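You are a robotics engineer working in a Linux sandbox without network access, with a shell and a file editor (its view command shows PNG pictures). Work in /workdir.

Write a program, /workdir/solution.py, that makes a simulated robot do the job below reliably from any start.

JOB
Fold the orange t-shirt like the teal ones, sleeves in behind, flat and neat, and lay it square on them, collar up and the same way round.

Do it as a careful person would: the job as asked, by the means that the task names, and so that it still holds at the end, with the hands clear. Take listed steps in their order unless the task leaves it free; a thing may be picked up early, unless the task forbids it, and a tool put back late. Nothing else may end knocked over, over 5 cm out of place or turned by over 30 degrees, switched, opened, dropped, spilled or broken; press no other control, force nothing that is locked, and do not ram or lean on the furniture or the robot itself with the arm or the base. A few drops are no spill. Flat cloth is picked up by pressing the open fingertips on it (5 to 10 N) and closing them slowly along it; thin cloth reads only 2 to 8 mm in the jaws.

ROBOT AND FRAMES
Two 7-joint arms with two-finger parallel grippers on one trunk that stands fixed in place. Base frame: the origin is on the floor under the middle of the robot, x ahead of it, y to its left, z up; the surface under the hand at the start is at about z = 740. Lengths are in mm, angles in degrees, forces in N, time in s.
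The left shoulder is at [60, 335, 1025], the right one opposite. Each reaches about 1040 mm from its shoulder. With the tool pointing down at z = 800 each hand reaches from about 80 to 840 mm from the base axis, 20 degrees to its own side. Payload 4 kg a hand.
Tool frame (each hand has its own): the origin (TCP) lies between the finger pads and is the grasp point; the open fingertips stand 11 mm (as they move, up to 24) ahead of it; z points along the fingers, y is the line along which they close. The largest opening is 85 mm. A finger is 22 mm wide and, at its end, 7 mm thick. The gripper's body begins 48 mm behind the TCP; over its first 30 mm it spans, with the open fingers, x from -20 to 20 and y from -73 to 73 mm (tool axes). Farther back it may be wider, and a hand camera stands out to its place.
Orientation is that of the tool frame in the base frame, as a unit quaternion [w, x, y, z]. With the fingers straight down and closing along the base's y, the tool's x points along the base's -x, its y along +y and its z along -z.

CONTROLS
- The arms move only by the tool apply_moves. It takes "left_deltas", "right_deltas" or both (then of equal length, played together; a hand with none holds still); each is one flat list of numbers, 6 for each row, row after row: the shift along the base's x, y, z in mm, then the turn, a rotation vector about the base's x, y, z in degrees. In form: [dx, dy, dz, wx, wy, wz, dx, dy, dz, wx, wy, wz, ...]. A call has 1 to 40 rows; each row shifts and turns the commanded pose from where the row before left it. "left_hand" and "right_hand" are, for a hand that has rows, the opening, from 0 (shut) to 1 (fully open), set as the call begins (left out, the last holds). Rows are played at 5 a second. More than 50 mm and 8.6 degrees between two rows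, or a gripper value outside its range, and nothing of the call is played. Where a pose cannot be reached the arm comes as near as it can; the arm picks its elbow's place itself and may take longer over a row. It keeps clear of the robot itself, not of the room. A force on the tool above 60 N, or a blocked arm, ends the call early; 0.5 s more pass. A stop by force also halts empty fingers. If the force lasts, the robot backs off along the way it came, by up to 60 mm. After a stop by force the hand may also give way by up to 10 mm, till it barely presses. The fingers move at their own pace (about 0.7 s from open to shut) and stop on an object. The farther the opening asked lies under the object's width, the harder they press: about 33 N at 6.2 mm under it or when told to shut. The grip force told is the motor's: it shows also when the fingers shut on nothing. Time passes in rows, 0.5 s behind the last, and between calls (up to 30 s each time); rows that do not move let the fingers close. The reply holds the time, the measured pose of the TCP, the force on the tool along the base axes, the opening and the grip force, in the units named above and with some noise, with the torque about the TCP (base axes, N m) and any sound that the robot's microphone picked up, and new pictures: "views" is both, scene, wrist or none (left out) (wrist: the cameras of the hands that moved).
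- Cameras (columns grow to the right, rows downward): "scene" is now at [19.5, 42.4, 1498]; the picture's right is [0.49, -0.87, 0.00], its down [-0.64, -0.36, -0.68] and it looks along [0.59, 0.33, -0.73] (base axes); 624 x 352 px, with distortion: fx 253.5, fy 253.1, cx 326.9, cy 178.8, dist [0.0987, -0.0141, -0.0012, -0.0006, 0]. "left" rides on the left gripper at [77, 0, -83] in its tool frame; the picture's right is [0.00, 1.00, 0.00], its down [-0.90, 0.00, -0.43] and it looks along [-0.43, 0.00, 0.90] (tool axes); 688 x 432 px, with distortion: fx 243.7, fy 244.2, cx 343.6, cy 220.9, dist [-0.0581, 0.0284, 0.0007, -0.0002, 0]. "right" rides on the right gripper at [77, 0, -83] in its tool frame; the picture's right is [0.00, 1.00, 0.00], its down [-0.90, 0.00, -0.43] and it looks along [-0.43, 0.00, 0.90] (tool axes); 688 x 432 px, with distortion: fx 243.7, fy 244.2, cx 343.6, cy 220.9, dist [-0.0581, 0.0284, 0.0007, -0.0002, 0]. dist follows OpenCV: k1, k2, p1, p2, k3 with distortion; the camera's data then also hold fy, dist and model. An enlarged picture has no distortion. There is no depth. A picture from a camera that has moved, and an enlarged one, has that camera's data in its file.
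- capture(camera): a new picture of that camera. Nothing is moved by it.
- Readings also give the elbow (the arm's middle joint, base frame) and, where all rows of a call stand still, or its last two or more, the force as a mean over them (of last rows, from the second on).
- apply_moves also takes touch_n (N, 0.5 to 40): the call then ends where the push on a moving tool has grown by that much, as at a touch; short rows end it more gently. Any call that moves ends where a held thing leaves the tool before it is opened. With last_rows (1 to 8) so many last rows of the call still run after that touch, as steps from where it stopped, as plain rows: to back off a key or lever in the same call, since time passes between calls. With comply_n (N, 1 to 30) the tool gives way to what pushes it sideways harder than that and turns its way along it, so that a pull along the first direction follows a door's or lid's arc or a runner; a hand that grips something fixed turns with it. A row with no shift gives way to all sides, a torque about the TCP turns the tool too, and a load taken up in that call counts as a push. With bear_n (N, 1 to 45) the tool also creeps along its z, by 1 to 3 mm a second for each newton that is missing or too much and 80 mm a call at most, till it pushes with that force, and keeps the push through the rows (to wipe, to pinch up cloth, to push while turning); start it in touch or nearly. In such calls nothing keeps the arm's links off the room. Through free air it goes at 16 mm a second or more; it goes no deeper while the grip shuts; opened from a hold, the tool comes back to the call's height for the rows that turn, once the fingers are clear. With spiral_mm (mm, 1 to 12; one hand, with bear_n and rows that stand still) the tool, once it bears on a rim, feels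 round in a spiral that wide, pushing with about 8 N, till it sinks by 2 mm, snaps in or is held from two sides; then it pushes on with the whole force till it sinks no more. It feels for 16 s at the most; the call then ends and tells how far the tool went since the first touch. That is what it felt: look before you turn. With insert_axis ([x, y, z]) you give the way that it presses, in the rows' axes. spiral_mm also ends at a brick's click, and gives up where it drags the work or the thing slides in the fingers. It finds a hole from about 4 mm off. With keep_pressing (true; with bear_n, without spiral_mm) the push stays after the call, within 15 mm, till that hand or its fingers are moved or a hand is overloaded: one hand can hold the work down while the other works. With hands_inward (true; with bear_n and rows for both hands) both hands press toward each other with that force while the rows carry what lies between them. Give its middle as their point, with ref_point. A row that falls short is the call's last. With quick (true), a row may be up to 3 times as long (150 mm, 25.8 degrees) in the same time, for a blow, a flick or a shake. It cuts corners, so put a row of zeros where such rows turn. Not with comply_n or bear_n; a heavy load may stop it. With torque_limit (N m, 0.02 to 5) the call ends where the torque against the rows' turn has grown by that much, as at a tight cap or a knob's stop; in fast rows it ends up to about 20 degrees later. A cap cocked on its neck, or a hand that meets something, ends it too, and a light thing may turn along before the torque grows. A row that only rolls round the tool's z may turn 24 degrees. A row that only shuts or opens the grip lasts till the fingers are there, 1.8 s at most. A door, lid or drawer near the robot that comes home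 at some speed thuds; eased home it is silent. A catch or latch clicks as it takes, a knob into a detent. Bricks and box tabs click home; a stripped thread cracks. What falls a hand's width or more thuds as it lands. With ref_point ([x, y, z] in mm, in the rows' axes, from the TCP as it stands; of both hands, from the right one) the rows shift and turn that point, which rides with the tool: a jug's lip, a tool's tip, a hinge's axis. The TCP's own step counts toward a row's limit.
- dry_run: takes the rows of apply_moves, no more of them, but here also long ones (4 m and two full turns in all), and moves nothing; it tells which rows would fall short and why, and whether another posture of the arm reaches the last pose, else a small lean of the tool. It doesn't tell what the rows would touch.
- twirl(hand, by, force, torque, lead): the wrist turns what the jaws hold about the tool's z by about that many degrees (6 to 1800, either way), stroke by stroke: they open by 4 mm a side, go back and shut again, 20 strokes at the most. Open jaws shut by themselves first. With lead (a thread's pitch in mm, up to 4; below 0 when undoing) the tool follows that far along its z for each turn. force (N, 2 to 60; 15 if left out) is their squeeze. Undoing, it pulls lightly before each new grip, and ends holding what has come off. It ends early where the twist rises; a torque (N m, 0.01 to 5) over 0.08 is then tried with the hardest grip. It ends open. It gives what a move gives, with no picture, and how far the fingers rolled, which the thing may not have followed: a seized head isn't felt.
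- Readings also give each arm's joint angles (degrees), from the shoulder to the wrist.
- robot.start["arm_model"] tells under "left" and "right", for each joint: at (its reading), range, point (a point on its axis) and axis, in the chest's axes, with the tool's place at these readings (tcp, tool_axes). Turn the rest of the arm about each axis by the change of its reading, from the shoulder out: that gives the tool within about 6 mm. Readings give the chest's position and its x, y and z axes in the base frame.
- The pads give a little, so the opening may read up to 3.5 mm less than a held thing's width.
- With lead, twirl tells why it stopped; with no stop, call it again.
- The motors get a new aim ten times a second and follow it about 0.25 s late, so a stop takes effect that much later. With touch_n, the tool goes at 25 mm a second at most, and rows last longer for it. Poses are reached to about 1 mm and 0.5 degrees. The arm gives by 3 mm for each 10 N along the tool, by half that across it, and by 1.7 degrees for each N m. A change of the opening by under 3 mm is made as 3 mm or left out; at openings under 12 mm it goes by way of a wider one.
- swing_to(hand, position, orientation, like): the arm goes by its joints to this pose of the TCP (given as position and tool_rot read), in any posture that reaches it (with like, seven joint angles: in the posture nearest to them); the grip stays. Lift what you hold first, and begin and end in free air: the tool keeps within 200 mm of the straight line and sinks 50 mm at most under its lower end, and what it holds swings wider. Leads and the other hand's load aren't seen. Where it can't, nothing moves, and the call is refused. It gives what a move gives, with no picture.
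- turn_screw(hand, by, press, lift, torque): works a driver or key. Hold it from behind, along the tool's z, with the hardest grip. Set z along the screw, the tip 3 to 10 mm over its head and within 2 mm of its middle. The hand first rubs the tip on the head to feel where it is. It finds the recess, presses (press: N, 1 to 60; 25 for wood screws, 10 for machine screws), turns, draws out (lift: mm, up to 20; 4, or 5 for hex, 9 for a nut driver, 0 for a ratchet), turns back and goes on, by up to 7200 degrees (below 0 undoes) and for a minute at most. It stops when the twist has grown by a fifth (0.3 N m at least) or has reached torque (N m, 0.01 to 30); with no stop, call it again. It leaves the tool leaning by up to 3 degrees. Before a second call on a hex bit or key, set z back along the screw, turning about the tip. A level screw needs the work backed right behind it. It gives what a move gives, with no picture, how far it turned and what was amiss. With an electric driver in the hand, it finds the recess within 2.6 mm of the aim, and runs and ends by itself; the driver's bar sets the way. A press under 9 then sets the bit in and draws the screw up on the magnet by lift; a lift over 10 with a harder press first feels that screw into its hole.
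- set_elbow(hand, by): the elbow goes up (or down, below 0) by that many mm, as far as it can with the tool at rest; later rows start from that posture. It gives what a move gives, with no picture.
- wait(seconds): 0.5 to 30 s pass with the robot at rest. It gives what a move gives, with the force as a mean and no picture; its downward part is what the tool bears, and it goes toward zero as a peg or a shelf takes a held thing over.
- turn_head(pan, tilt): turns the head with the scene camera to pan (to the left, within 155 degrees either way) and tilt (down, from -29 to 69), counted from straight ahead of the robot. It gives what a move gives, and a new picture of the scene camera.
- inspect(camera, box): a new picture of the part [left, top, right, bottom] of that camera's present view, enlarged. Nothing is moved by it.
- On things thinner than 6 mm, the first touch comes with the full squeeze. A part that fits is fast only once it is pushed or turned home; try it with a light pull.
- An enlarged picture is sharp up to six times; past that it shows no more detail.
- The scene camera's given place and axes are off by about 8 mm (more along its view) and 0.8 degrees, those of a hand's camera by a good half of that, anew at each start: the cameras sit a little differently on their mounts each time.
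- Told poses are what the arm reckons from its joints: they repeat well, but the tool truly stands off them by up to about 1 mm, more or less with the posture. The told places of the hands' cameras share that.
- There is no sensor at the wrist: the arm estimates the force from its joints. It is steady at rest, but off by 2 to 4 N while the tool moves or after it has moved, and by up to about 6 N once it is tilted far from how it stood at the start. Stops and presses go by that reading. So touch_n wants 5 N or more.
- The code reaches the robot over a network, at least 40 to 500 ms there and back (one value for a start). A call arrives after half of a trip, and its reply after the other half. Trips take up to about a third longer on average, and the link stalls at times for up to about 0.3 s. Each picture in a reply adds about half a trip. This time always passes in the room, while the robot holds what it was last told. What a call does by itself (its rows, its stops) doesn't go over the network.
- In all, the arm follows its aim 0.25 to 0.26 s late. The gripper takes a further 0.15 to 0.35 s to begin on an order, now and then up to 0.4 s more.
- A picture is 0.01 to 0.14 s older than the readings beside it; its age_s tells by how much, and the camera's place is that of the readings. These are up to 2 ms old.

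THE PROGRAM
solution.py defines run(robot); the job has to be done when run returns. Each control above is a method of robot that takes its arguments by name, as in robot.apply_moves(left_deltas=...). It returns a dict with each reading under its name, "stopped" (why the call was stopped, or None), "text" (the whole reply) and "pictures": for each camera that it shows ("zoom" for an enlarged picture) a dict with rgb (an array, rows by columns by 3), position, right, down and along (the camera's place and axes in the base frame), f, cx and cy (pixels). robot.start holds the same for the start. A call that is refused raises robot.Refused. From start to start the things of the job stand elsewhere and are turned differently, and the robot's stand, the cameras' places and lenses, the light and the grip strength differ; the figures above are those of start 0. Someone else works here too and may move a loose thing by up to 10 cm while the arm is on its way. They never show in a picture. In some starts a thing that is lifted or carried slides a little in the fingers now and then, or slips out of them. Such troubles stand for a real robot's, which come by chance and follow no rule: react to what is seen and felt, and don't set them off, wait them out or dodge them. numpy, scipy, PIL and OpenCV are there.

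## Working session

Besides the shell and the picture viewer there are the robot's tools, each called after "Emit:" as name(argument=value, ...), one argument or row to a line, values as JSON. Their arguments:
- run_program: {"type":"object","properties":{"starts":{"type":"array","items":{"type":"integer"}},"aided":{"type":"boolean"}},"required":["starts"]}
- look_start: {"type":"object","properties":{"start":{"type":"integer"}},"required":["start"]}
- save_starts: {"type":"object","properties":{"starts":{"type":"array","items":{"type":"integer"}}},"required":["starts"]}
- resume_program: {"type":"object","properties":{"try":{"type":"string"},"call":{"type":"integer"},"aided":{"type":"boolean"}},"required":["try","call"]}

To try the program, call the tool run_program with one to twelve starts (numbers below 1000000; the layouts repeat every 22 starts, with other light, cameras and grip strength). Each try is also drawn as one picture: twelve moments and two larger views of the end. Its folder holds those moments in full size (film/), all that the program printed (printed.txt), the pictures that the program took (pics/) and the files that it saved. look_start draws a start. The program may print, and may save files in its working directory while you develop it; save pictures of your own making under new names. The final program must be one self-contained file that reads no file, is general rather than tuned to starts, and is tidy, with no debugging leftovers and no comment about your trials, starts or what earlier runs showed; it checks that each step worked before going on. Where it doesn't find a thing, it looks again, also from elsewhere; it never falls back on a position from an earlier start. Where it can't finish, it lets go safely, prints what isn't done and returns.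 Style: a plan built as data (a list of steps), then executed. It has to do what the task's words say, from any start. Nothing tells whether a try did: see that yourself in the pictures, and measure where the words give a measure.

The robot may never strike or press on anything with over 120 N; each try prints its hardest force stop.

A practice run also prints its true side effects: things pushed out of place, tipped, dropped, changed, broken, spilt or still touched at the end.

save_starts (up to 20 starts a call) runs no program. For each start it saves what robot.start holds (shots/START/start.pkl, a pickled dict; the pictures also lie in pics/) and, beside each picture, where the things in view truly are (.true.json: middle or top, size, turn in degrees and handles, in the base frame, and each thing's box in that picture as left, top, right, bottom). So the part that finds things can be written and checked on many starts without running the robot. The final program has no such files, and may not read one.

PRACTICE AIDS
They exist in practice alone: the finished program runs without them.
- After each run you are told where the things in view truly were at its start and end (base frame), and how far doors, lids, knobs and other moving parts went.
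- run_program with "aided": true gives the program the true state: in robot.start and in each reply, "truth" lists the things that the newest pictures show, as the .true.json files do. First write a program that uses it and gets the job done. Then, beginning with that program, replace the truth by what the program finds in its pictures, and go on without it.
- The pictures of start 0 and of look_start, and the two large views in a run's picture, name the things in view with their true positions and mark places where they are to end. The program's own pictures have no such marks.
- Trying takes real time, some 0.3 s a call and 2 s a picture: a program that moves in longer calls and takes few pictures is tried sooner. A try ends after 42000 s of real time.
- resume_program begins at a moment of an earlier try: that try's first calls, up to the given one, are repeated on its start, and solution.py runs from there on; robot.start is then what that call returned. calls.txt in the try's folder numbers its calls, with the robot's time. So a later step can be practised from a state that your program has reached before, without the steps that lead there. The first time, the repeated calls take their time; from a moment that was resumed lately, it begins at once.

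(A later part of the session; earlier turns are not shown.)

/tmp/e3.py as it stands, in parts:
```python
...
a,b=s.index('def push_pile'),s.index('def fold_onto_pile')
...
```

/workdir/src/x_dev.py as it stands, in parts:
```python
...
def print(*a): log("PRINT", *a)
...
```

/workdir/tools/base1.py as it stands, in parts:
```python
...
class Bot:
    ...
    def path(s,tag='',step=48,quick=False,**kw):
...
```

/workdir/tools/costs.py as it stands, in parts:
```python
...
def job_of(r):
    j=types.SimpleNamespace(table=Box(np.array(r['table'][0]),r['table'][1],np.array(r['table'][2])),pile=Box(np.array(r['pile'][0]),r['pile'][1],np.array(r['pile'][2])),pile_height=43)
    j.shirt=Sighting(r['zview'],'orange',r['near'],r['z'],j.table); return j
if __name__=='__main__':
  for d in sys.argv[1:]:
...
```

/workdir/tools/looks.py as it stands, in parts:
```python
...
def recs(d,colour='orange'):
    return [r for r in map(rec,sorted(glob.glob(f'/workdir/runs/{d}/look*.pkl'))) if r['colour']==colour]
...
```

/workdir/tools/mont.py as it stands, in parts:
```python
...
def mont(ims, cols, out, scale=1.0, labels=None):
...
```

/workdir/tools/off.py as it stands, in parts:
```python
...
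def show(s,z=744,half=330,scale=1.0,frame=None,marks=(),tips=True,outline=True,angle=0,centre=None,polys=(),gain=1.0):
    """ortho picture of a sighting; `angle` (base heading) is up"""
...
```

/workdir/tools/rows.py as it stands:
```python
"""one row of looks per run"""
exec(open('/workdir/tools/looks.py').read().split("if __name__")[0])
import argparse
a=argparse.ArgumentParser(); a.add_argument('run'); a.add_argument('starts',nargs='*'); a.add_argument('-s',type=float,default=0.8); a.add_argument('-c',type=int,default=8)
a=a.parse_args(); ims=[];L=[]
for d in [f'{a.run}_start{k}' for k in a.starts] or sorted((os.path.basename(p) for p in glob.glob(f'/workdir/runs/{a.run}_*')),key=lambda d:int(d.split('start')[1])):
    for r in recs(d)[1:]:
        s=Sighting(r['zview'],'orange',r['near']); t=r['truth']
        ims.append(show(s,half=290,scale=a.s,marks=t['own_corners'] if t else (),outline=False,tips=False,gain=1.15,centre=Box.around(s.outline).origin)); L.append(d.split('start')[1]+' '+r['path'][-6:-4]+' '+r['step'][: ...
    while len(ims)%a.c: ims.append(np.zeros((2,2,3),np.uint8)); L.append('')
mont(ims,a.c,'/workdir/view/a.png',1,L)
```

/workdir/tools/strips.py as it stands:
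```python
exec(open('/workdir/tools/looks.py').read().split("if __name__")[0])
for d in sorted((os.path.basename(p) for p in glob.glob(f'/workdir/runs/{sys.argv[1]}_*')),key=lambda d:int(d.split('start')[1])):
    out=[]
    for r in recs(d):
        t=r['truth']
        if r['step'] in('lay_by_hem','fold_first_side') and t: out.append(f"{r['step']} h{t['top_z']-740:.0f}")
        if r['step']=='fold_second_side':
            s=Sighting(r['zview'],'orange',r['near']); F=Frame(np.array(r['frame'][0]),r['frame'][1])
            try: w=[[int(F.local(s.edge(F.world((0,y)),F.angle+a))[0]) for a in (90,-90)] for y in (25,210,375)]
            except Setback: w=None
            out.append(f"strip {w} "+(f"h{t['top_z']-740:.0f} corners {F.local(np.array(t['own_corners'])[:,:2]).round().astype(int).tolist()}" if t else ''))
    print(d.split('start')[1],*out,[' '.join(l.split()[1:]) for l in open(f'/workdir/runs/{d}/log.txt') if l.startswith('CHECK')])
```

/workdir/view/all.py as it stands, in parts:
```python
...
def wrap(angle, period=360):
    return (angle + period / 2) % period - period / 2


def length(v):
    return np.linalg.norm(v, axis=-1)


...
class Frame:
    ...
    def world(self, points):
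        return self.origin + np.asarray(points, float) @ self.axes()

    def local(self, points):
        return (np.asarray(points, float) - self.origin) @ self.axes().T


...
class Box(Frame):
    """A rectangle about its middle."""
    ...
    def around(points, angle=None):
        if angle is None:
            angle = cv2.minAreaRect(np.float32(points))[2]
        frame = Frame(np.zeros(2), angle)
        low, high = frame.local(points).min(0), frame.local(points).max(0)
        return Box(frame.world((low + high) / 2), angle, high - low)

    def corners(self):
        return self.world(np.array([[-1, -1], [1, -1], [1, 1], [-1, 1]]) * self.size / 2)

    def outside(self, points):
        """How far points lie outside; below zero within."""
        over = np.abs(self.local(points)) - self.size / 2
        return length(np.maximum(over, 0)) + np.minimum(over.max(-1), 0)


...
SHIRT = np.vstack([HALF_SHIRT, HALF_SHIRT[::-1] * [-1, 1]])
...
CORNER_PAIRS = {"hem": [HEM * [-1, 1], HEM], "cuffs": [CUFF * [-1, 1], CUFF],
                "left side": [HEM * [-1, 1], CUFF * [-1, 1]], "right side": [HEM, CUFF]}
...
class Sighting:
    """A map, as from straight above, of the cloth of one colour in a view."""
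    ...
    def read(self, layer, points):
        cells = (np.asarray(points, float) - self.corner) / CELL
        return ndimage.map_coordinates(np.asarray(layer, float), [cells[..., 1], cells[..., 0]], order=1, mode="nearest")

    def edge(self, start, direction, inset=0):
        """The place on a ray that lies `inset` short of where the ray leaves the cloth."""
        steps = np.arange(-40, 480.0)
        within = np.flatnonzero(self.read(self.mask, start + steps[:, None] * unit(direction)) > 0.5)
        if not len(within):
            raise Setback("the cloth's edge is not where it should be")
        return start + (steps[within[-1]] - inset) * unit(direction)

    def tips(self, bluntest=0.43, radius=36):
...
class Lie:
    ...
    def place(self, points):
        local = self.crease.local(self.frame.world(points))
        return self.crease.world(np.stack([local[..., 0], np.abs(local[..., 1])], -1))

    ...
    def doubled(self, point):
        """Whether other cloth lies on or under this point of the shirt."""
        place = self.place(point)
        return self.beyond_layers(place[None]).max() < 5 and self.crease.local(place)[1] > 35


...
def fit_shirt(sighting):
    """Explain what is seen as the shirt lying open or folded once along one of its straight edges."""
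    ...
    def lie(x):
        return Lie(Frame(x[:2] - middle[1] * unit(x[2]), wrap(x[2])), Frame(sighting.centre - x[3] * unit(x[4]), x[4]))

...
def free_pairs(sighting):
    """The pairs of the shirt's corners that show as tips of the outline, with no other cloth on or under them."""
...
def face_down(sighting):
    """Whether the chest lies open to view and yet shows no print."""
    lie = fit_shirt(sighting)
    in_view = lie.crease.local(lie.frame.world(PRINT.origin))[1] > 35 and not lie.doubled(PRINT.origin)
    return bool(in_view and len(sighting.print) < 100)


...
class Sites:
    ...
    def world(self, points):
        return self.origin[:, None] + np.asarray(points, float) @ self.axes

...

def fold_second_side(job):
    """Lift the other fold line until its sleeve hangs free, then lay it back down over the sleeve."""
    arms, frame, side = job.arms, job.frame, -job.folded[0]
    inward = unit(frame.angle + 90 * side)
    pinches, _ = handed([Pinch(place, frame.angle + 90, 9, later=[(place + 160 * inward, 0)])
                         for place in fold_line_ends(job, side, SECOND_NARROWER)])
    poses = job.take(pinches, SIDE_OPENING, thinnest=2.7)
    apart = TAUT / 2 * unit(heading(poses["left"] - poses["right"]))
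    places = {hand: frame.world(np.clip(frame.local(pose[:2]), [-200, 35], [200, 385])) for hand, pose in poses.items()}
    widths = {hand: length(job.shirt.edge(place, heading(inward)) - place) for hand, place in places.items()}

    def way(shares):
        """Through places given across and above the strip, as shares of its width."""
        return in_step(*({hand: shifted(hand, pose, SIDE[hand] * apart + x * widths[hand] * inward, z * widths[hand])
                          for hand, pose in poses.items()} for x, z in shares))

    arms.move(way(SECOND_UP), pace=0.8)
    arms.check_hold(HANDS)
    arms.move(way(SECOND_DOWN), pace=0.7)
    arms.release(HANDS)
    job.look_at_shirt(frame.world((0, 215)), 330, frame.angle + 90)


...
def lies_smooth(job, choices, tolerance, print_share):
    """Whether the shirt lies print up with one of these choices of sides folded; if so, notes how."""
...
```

```bash
cd /workdir && cat > tools/ends.py <<'E'
"""looks over the pile"""
exec(open('/workdir/tools/looks.py').read().split("if __name")[0])
ims=[];L=[]
for d in sorted((os.path.basename(p) for a in sys.argv[1:] for p in glob.glob(f'/workdir/runs/{a}*')),key=lambda d:int(d.split('start')[1])):
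  for r in recs(d):
    T=Box(np.array(r['pile'][0]),r['pile'][1],np.array([189,229.]))
    if T.outside(r['near'])>0 or r['step']=='find_shirt': continue
    s=Sighting(r['zview'],'orange',r['near'],798); o=T.local(s.outline); b=Box.around(s.outline); t=r['truth']
    w=[int(np.ptp(o[np.abs(o[:,1]-y)<4,0])) for y in (o[:,1].min()+25,0,70)]
    print(d[9:],r['path'][-6:-4],o.min(0).round(),o.max(0).round(),'size',np.sort(b.size).round(),w,'turn %.0f fill %.2f'%(wrap(b.angle-T.angle,90),s.area/b.size.prod()),'print',len(s.print),T.local(s.print.mean(0)).round() if len(s.print) else '',t and (t['top_z'],T.local(np.array(t['own_corners']+[t['neck']])[:,:2])[:,0].round()))
    ims.append(show(s,798,150,2.2,angle=T.angle,centre=T.origin,polys=[T.corners()],tips=False,outline=False,gain=1.25)); L.append(d.split('start')[1]+' '+r['path'][-6:-4])
mont(ims,min(5,len(ims)),'/workdir/view/b.png',1,L)
E
python3 tools/ends.py 019; python3 tools/strips.py 019 | sed 's/lay_by_hem//g; s/fold_first_side//g' | cut -c1-260; head -qn1 runs/019_*/log.txt
```

```text
29 09 [ -96. -106.] [ 98. 114.] size [195. 218.] [158, 185, 192] turn 1 fill 0.88 print 775 [ 18. -23.] (827.0, array([-38.,  40., -50.,  20.,  14.]))
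30 08 [-101. -107.] [104. 115.] size [205. 221.] [175, 196, 193] turn 1 fill 0.88 print 839 [  7. -22.] (825.0, array([-45.,  63.,  -8.,   7.,   0.]))
32 08 [ -85. -111.] [111. 110.] size [195. 221.] [175, 191, 183] turn -1 fill 0.89 print 940 [ 20. -23.] (824.0, array([-31.,  27., -13.,   1.,  22.]))
34 08 [ -97. -109.] [100. 112.] size [197. 220.] [179, 190, 189] turn -1 fill 0.90 print 1028 [  6. -26.] (825.0, array([-21.,  35., -13.,  15.,   3.]))
36 08 [ -90. -105.] [101. 113.] size [191. 216.] [171, 185, 189] turn 1 fill 0.91 print 908 [ 14. -17.] (825.0, array([-41.,  49., -23.,   6.,   5.]))
37 08 [ -99. -110.] [107. 115.] size [207. 221.] [175, 193, 197] turn -2 fill 0.87 print 1032 [  6. -18.] (823.0, array([-26.,  48., -10.,  16.,  10.]))
39 08 [ -96. -109.] [101. 110.] size [197. 216.] [167, 185, 194] turn -2 fill 0.88 print 875 [  5. -22.] (820.0, array([-31.,  38., -35.,  32.,   3.]))
40 08 [-110. -110.] [107. 113.] size [216. 222.] [184, 206, 203] turn -2 fill 0.88 print 832 [  4. -21.] (827.0, array([-50.,  80.,   9.,  -6.,  -0.]))
42 08 [-100. -102.] [104. 112.] size [205. 213.] [164, 194, 200] turn -1 fill 0.87 print 845 [  2. -20.] (823.0, array([-66.,  56., -13.,  42.,  -9.]))
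47 10 [ -92. -103.] [104. 114.] size [196. 217.] [168, 181, 195] turn -0 fill 0.88 print 829 [ -5. -25.] (825.0, array([-27.,  65.,  -5.,  28., -15.]))
47 11 [-102. -113.] [ 97. 108.] size [197. 218.] [170, 185, 197] turn -3 fill 0.88 print 869 [-19. -32.] (825.0, array([-32.,  59., -15.,  19., -21.]))
60 10 [ -96. -108.] [108. 114.] size [204. 221.] [167, 192, 203] turn -0 fill 0.87 print 907 [ 13. -20.] (824.0, array([-50.,  66., -22.,   5.,   9.]))
60 11 [ -97. -109.] [106. 113.] size [204. 222.] [167, 192, 202] turn -1 fill 0.87 print 876 [ 11. -21.] (823.0, array([-51.,  65., -23.,   2.,   7.]))
29  h38  h20 strip [[-79, 90], [-75, 91], [-76, 94]] h27 corners [[-19, 6], [22, 3], [-27, 329], [70, 337]] ['486.0 13 740 [ 5.5 294. ]', '331.0 9 932 [ 7.1 301.3]', '176.0 8 1002 [ 9.9 306.9]']
30  h23  h22 strip [[-83, 96], [-84, 95], [-81, 99]] h26 corners [[-20, 4], [37, 5], [-20, 347], [68, 339]] ['486.0 19 784 [ 0.3 295.1]', '332.0 8 901 [ 1. 299.4]', '178.0 7 1065 [ 2.9 304.6]']
32  h22  h29 strip [[-80, 90], [-81, 95], [-82, 89]] h31 corners [[-18, 10], [21, 7], [-27, 336], [27, 351]] ['486.0 15 687 [ 2.5 295.1]', '331.0 11 927 [ 5.6 300.9]', '176.0 9 968 [ 10.5 304.7]']
33  h29  h30 strip [[-87, 102], [-95, 83], [-97, 77]] h26 corners [[-19, 9], [90, 20], [-50, 328], [47, 341]]  h38 ['486.0 11 908 [ -2.1 296.5]', '331.0 19 975 [ -5.4 300.8]', '176.0 19 1070 [ -6.7 303.3]', '176.0 19 1070 [ -6.7 303.3]', '486.0 44 875 [ -5.5 2
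34  h34  h23 strip [[-77, 94], [-81, 100], [-83, 100]] h26 corners [[-4, 8], [32, 3], [-31, 340], [65, 348]] ['486.0 12 715 [ 5.2 293.6]', '331.0 8 886 [ 3.9 301.1]', '176.0 8 1002 [ 2.5 304.4]']
36  h30  h23 strip [[-82, 92], [-83, 95], [-83, 95]] h26 corners [[-32, 0], [34, 1], [-38, 342], [63, 334]] ['486.0 20 685 [ 3. 292.6]', '331.0 10 846 [ 8.6 298.1]', '176.0 6 1034 [ 7.3 307. ]']
37  h31  h22 strip [[-76, 91], [-80, 98], [-81, 100]] h24 corners [[-13, 2], [55, 17], [-31, 340], [55, 329]] ['486.0 14 780 [ 1.7 292.8]', '331.0 10 1016 [ 2.1 299.2]', '176.0 5 1106 [ 1.3 305.1]']
39  h33  h20 strip [[-75, 86], [-79, 93], [-77, 93]] h28 corners [[-18, 5], [23, 7], [-28, 342], [69, 334]] ['486.0 12 983 [ 1.9 298.2]', '329.0 9 961 [ 4.1 302.4]', '172.0 5 1093 [ 5.7 308.3]']
40  h30  h22 strip [[-81, 96], [-85, 101], [-85, 102]] h25 corners [[-23, 12], [41, 4], [-20, 343], [43, 329]]  h25 ['486.0 21 791 [ 2.4 294.6]', '332.0 10 986 [ 2.5 301.9]', '178.0 8 1064 [ 1.7 305.4]']
42  h29  h25 strip [[-83, 74], [-92, 80], [-94, 79]] h26 corners [[-32, -5], [51, 28], [-56, 351], [33, 332]] ['486.0 14 762 [ 11.2 294.8]', '331.0 20 822 [ 4.7 298. ]', '176.0 9 914 [ -2.2 301.5]']
47  h30  h21 strip [[-86, 78], [-93, 79], [-96, 81]] h28 corners [[-14, 2], [11, 13], [-48, 341], [41, 339]] ['486.0 16 892 [ 4.4 297.7]', '331.0 23 1031 [ -2.4 304.2]', '176.0 11 1106 [ -8. 308.2]', '176.0 11 1106 [ -8. 308.2]']
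60  h29  h21 strip [[-86, 93], [-80, 94], [-82, 94]] h25 corners [[-38, 4], [25, 7], [-26, 339], [63, 342]] ['486.0 14 856 [ -1.6 296.8]', '331.0 10 970 [ 5.6 301.9]', '176.0 9 1104 [ 8.4 307.5]', '176.0 9 1104 [ 8.4 307.5]']
{'cap': 300}
{'cap': 300, 'FOLD_LINE': (89, 89), 'HALF_GRIP': 54}
{'cap': 300}
{'cap': 300}
{'cap': 300, 'FOLD_LINE': (84, 88), 'HALF_GRIP': 42}
{'cap': 300}
{'cap': 300}
{'cap': 300, 'FOLD_LINE': (80, 86), 'HALF_GRIP': 42}
{'cap': 300, 'FOLD_LINE': (89, 89), 'HALF_GRIP': 54}
{'cap': 300}
{'cap': 300}
{'cap': 300}
```

View /workdir/view/b.png

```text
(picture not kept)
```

```bash
cd /workdir && cat > tools/strips.py <<'E'
exec(open('/workdir/tools/costs.py').read().split("if __name__==")[0])
for d in sorted((os.path.basename(p) for a in sys.argv[1:] for p in glob.glob(f'/workdir/runs/{a}_*')),key=lambda d:(d[:3],int(d.split('start')[1]))):
    out=[]; side=1
    for r in recs(d):
        t=r['truth']
        if r['step'] not in('lay_by_hem','fold_first_side','fold_second_side') or not t: continue
        j=job_of(r); s=Sighting(r['zview'],'orange',r['near'],748); k=r['step']
        if not lies_smooth(j,{'lay_by_hem':[()],'fold_first_side':[(-1,),(1,)],'fold_second_side':[(-1,1)]}[k],36,0.3): out.append('x'); continue
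        F=j.frame; n=F.local(t['neck'][:2])[0]; c=F.local(np.array(t['own_corners'])[:,:2]); e=lambda sd,y:F.local(s.edge(F.world((0,y)),F.angle-90*sd))[0]
        if k=='lay_by_hem': out.append('flat neck %d print %d hem %d %d'%(n,F.local(s.print.mean(0))[0],c[0,0],c[1,0]))
        elif k=='fold_first_side':
            side=j.folded[0]; out.append('| side %+d neck>edge %d hemflap %d'%(side,side*(e(side,375)-n),side*(e(side,25)-c[int(side>0),0])))
        else: out.append('| strip w %s neck>1st %d >2nd %d flaps %d %d cuffs %d %d print %d h%d'%([int(e(1,y)-e(-1,y)) for y in (25,210,375)],side*(e(side,375)-n),-side*(e(-side,375)-n),*[sd*(e(sd,25)-c[int(sd>0),0]) for sd in (side,-side)],*[sd*(e(sd,340)-c[2+int(sd<0),0]) for sd in (side,-side)],F.local(s.print.mean(0))[0]-n,t['top_z']-740))
    print(d.replace('_start',' '),*out)
E
python3 tools/strips.py 017 019; python3 tools/rows.py 019 29 33 40 -s 0.8 -c 8
```

```text
017 0 flat neck -5 print -1 hem -136 134 | side -1 neck>edge 79 hemflap 71 | strip w [144, 161, 164] neck>1st 84 >2nd 79 flaps 68 72 cuffs 105 107 print 3 h27
017 1 flat neck -6 print 4 hem -140 147 | side -1 neck>edge 72 hemflap 63 | strip w [149, 160, 167] neck>1st 83 >2nd 83 flaps 60 75 cuffs 152 113 print 5 h32
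017 2 flat neck -6 print 6 hem -137 150 | side -1 neck>edge 83 hemflap 45 | strip w [159, 161, 163] neck>1st 90 >2nd 72 flaps 42 73 cuffs 139 116 print 11 h25
017 3 flat neck 3 print 0 hem -150 146 | side -1 neck>edge 93 hemflap 81 | strip w [149, 155, 165] neck>1st 102 >2nd 62 flaps 79 73 cuffs 136 93 print -8 h28
017 4 flat neck 4 print 5 hem -154 158 | side -1 neck>edge 91 hemflap 69 | strip w [151, 154, 158] neck>1st 91 >2nd 66 flaps 70 74 cuffs 137 95 print -1 h27
017 5 flat neck -8 print -1 hem -137 147 | side -1 neck>edge 73 hemflap 66 | strip w [155, 158, 172] neck>1st 79 >2nd 92 flaps 72 71 cuffs 158 105 print 1 h25
017 6 flat neck -3 print 3 hem -141 150 | side -1 neck>edge 83 hemflap 62 | strip w [149, 159, 166] neck>1st 93 >2nd 73 flaps 63 83 cuffs 144 97 print 1 h25
017 9 flat neck -11 print -1 hem -136 136 | side -1 neck>edge 72 hemflap 59 | strip w [153, 155, 162] neck>1st 75 >2nd 87 flaps 58 81 cuffs 145 98 print 9 h27
017 11 flat neck -4 print 5 hem -138 143 | side +1 neck>edge 99 hemflap 23 flat neck 2 print 6 hem -151 127 | side +1 neck>edge 90 hemflap 9 | strip w [159, 161, 164] neck>1st 98 >2nd 66 flaps 16 80 cuffs 77 34 print 10 h29
017 13 flat neck -6 print 4 hem -155 156 | side -1 neck>edge 71 hemflap 69 | strip w [136, 148, 156] neck>1st 75 >2nd 81 flaps 66 68 cuffs 89 12 print 12 h31
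017 16 flat neck -7 print 2 hem -148 143 | side +1 neck>edge 102 hemflap 77 | strip w [147, 153, 162] neck>1st 101 >2nd 61 flaps 73 66 cuffs 129 94 print 5 h26
017 20 x
019 29 flat neck -6 print 3 hem -149 145 | side -1 neck>edge 86 hemflap 59 | strip w [166, 167, 170] neck>1st 93 >2nd 76 flaps 60 65 cuffs 145 117 print 2 h27
019 30 flat neck -6 print 0 hem -136 137 | side -1 neck>edge 83 hemflap 60 | strip w [177, 177, 179] neck>1st 91 >2nd 87 flaps 62 57 cuffs 150 116 print 0 h26
019 32 flat neck -10 print 1 hem -137 144 | side -1 neck>edge 89 hemflap 63 | strip w [169, 173, 173] neck>1st 106 >2nd 66 flaps 60 69 cuffs 104 118 print -7 h31
019 33 flat neck -1 print 0 hem -148 135 | side +1 neck>edge 87 hemflap 9 | strip w [188, 178, 172] neck>1st 94 >2nd 77 flaps 13 66 cuffs 129 143 print 1 h26 x
019 34 flat neck -3 print 5 hem -151 138 | side -1 neck>edge 85 hemflap 67 | strip w [169, 179, 183] neck>1st 94 >2nd 88 flaps 72 60 cuffs 146 132 print 0 h26
019 36 flat neck -17 print 3 hem -131 146 | side -1 neck>edge 80 hemflap 47 | strip w [169, 177, 177] neck>1st 89 >2nd 87 flaps 49 53 cuffs 145 132 print 6 h26
019 37 flat neck -5 print 2 hem -143 135 | side -1 neck>edge 81 hemflap 64 | strip w [164, 177, 180] neck>1st 91 >2nd 88 flaps 63 32 cuffs 133 128 print 0 h24
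019 39 flat neck -7 print 2 hem -146 148 | side -1 neck>edge 78 hemflap 60 | strip w [161, 169, 171] neck>1st 84 >2nd 86 flaps 56 63 cuffs 147 120 print 6 h28
019 40 flat neck -7 print 2 hem -132 137 | side -1 neck>edge 79 hemflap 55 | strip w [175, 183, 186] neck>1st 89 >2nd 96 flaps 58 53 cuffs 130 118 print 3 h25 x
019 42 flat neck -6 print 10 hem -142 131 | side +1 neck>edge 98 hemflap 26 | strip w [156, 170, 171] neck>1st 101 >2nd 69 flaps 21 50 cuffs 134 126 print 14 h26
019 47 flat neck -5 print 2 hem -149 136 | side +1 neck>edge 104 hemflap 65 | strip w [163, 169, 175] neck>1st 104 >2nd 70 flaps 64 73 cuffs 128 133 print 8 h28
019 60 flat neck -6 print -2 hem -150 147 | side -1 neck>edge 80 hemflap 49 | strip w [176, 172, 173] neck>1st 91 >2nd 81 flaps 48 66 cuffs 142 119 print 4 h25
```

View /workdir/view/a.png

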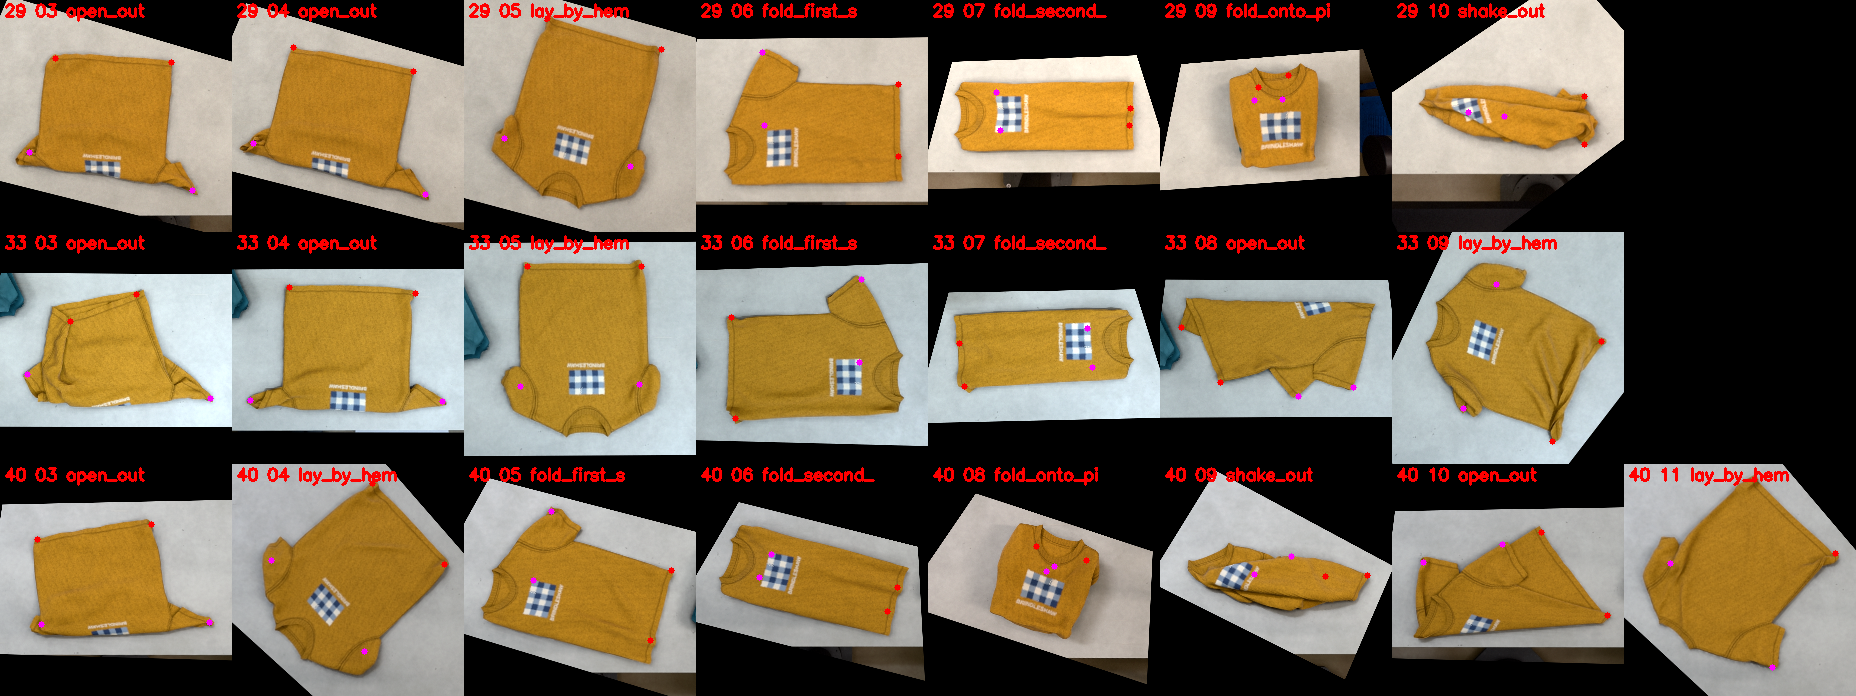

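```bash
cd /workdir && cat > /tmp/t3.py <<'E'
exec(open('/workdir/tools/costs.py').read().split("if __name__==")[0])
r=recs('019_start29')[1]; j=job_of(r); s=j.shirt; lie=fit_shirt(s)
print(s.area,lie.misfit,lie.frame,lie.crease,face_down(s),list(free_pairs(s)),r['truth']['own_corners'])
for c in CORNER_PAIRS['hem']: print(lie.place(c),lie.doubled(c),[(t.place.round(),round(t.cover,3)) for t in s.tips(0.48) if length(t.place-lie.place(c))<90])
E
python3 /tmp/t3.py; grep -E "^(free|==)" runs/019_start29/log.txt | head -8
cat > /tmp/t4.py <<'E'
exec(open('/workdir/tools/costs.py').read().split("if __name__==")[0])
data=[]
for d in sorted(glob.glob('/workdir/runs/01[79]_*')):
    for r in recs(os.path.basename(d)):
        k=r['step']
        if k not in('lay_by_hem','fold_first_side','fold_second_side'): continue
        j=job_of(r)
        if lies_smooth(j,{'lay_by_hem':[()],'fold_first_side':[(-1,),(1,)],'fold_second_side':[(-1,1)]}[k],30,0.3):
            F=j.frame; data.append((k,j.folded,F.local(j.shirt.outline),F.local(r['truth']['neck'][:2]),F.local(j.shirt.print.mean(0))))
pickle.dump(data,open('/tmp/necks.pkl','wb'))
ims=[]
for k,f,o,n,p in data[::2]:
    im=np.full((130,330,3),255,np.uint8); px=lambda q:np.int32(np.round((np.asarray(q)-[-165,465])*[1,-1]))
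    cv2.polylines(im,[px(o)],True,(0,0,0),1); cv2.polylines(im,[px(SHIRT)],True,(0,180,0),1); cv2.circle(im,tuple(px(n)),2,(0,0,255),-1); cv2.circle(im,tuple(px([p[0],350])),2,(255,0,0),-1); ims.append(im)
mont(ims,6,'/workdir/view/a.png',0.9)
E
python3 /tmp/t4.py
```

```text
100920.0 0.19875670199373127 Frame(origin=array([648.8, 164. ]), angle=176.09432953862952) Frame(origin=array([349.3, 192.8]), angle=np.float64(351.14516119860843)) False ['cuffs', 'left side'] [[635.0, 9.0, 742.0], [643.0, 299.0, 742.0], [408.0, 363.0, 743.0], [313.0, -44.0, 748.0]]
[638.1   8.3] False [(array([636.,  10.]), np.float64(0.301))]
[659.4 319.6] False [(array([651., 303.]), np.float64(0.39))]
== find_pile
== find_shirt
free [] False
== open_out
free [] False
free ['cuffs', 'left side'] (0.2, False)
== open_out
free ['cuffs', 'left side'] (0.2, False)
```

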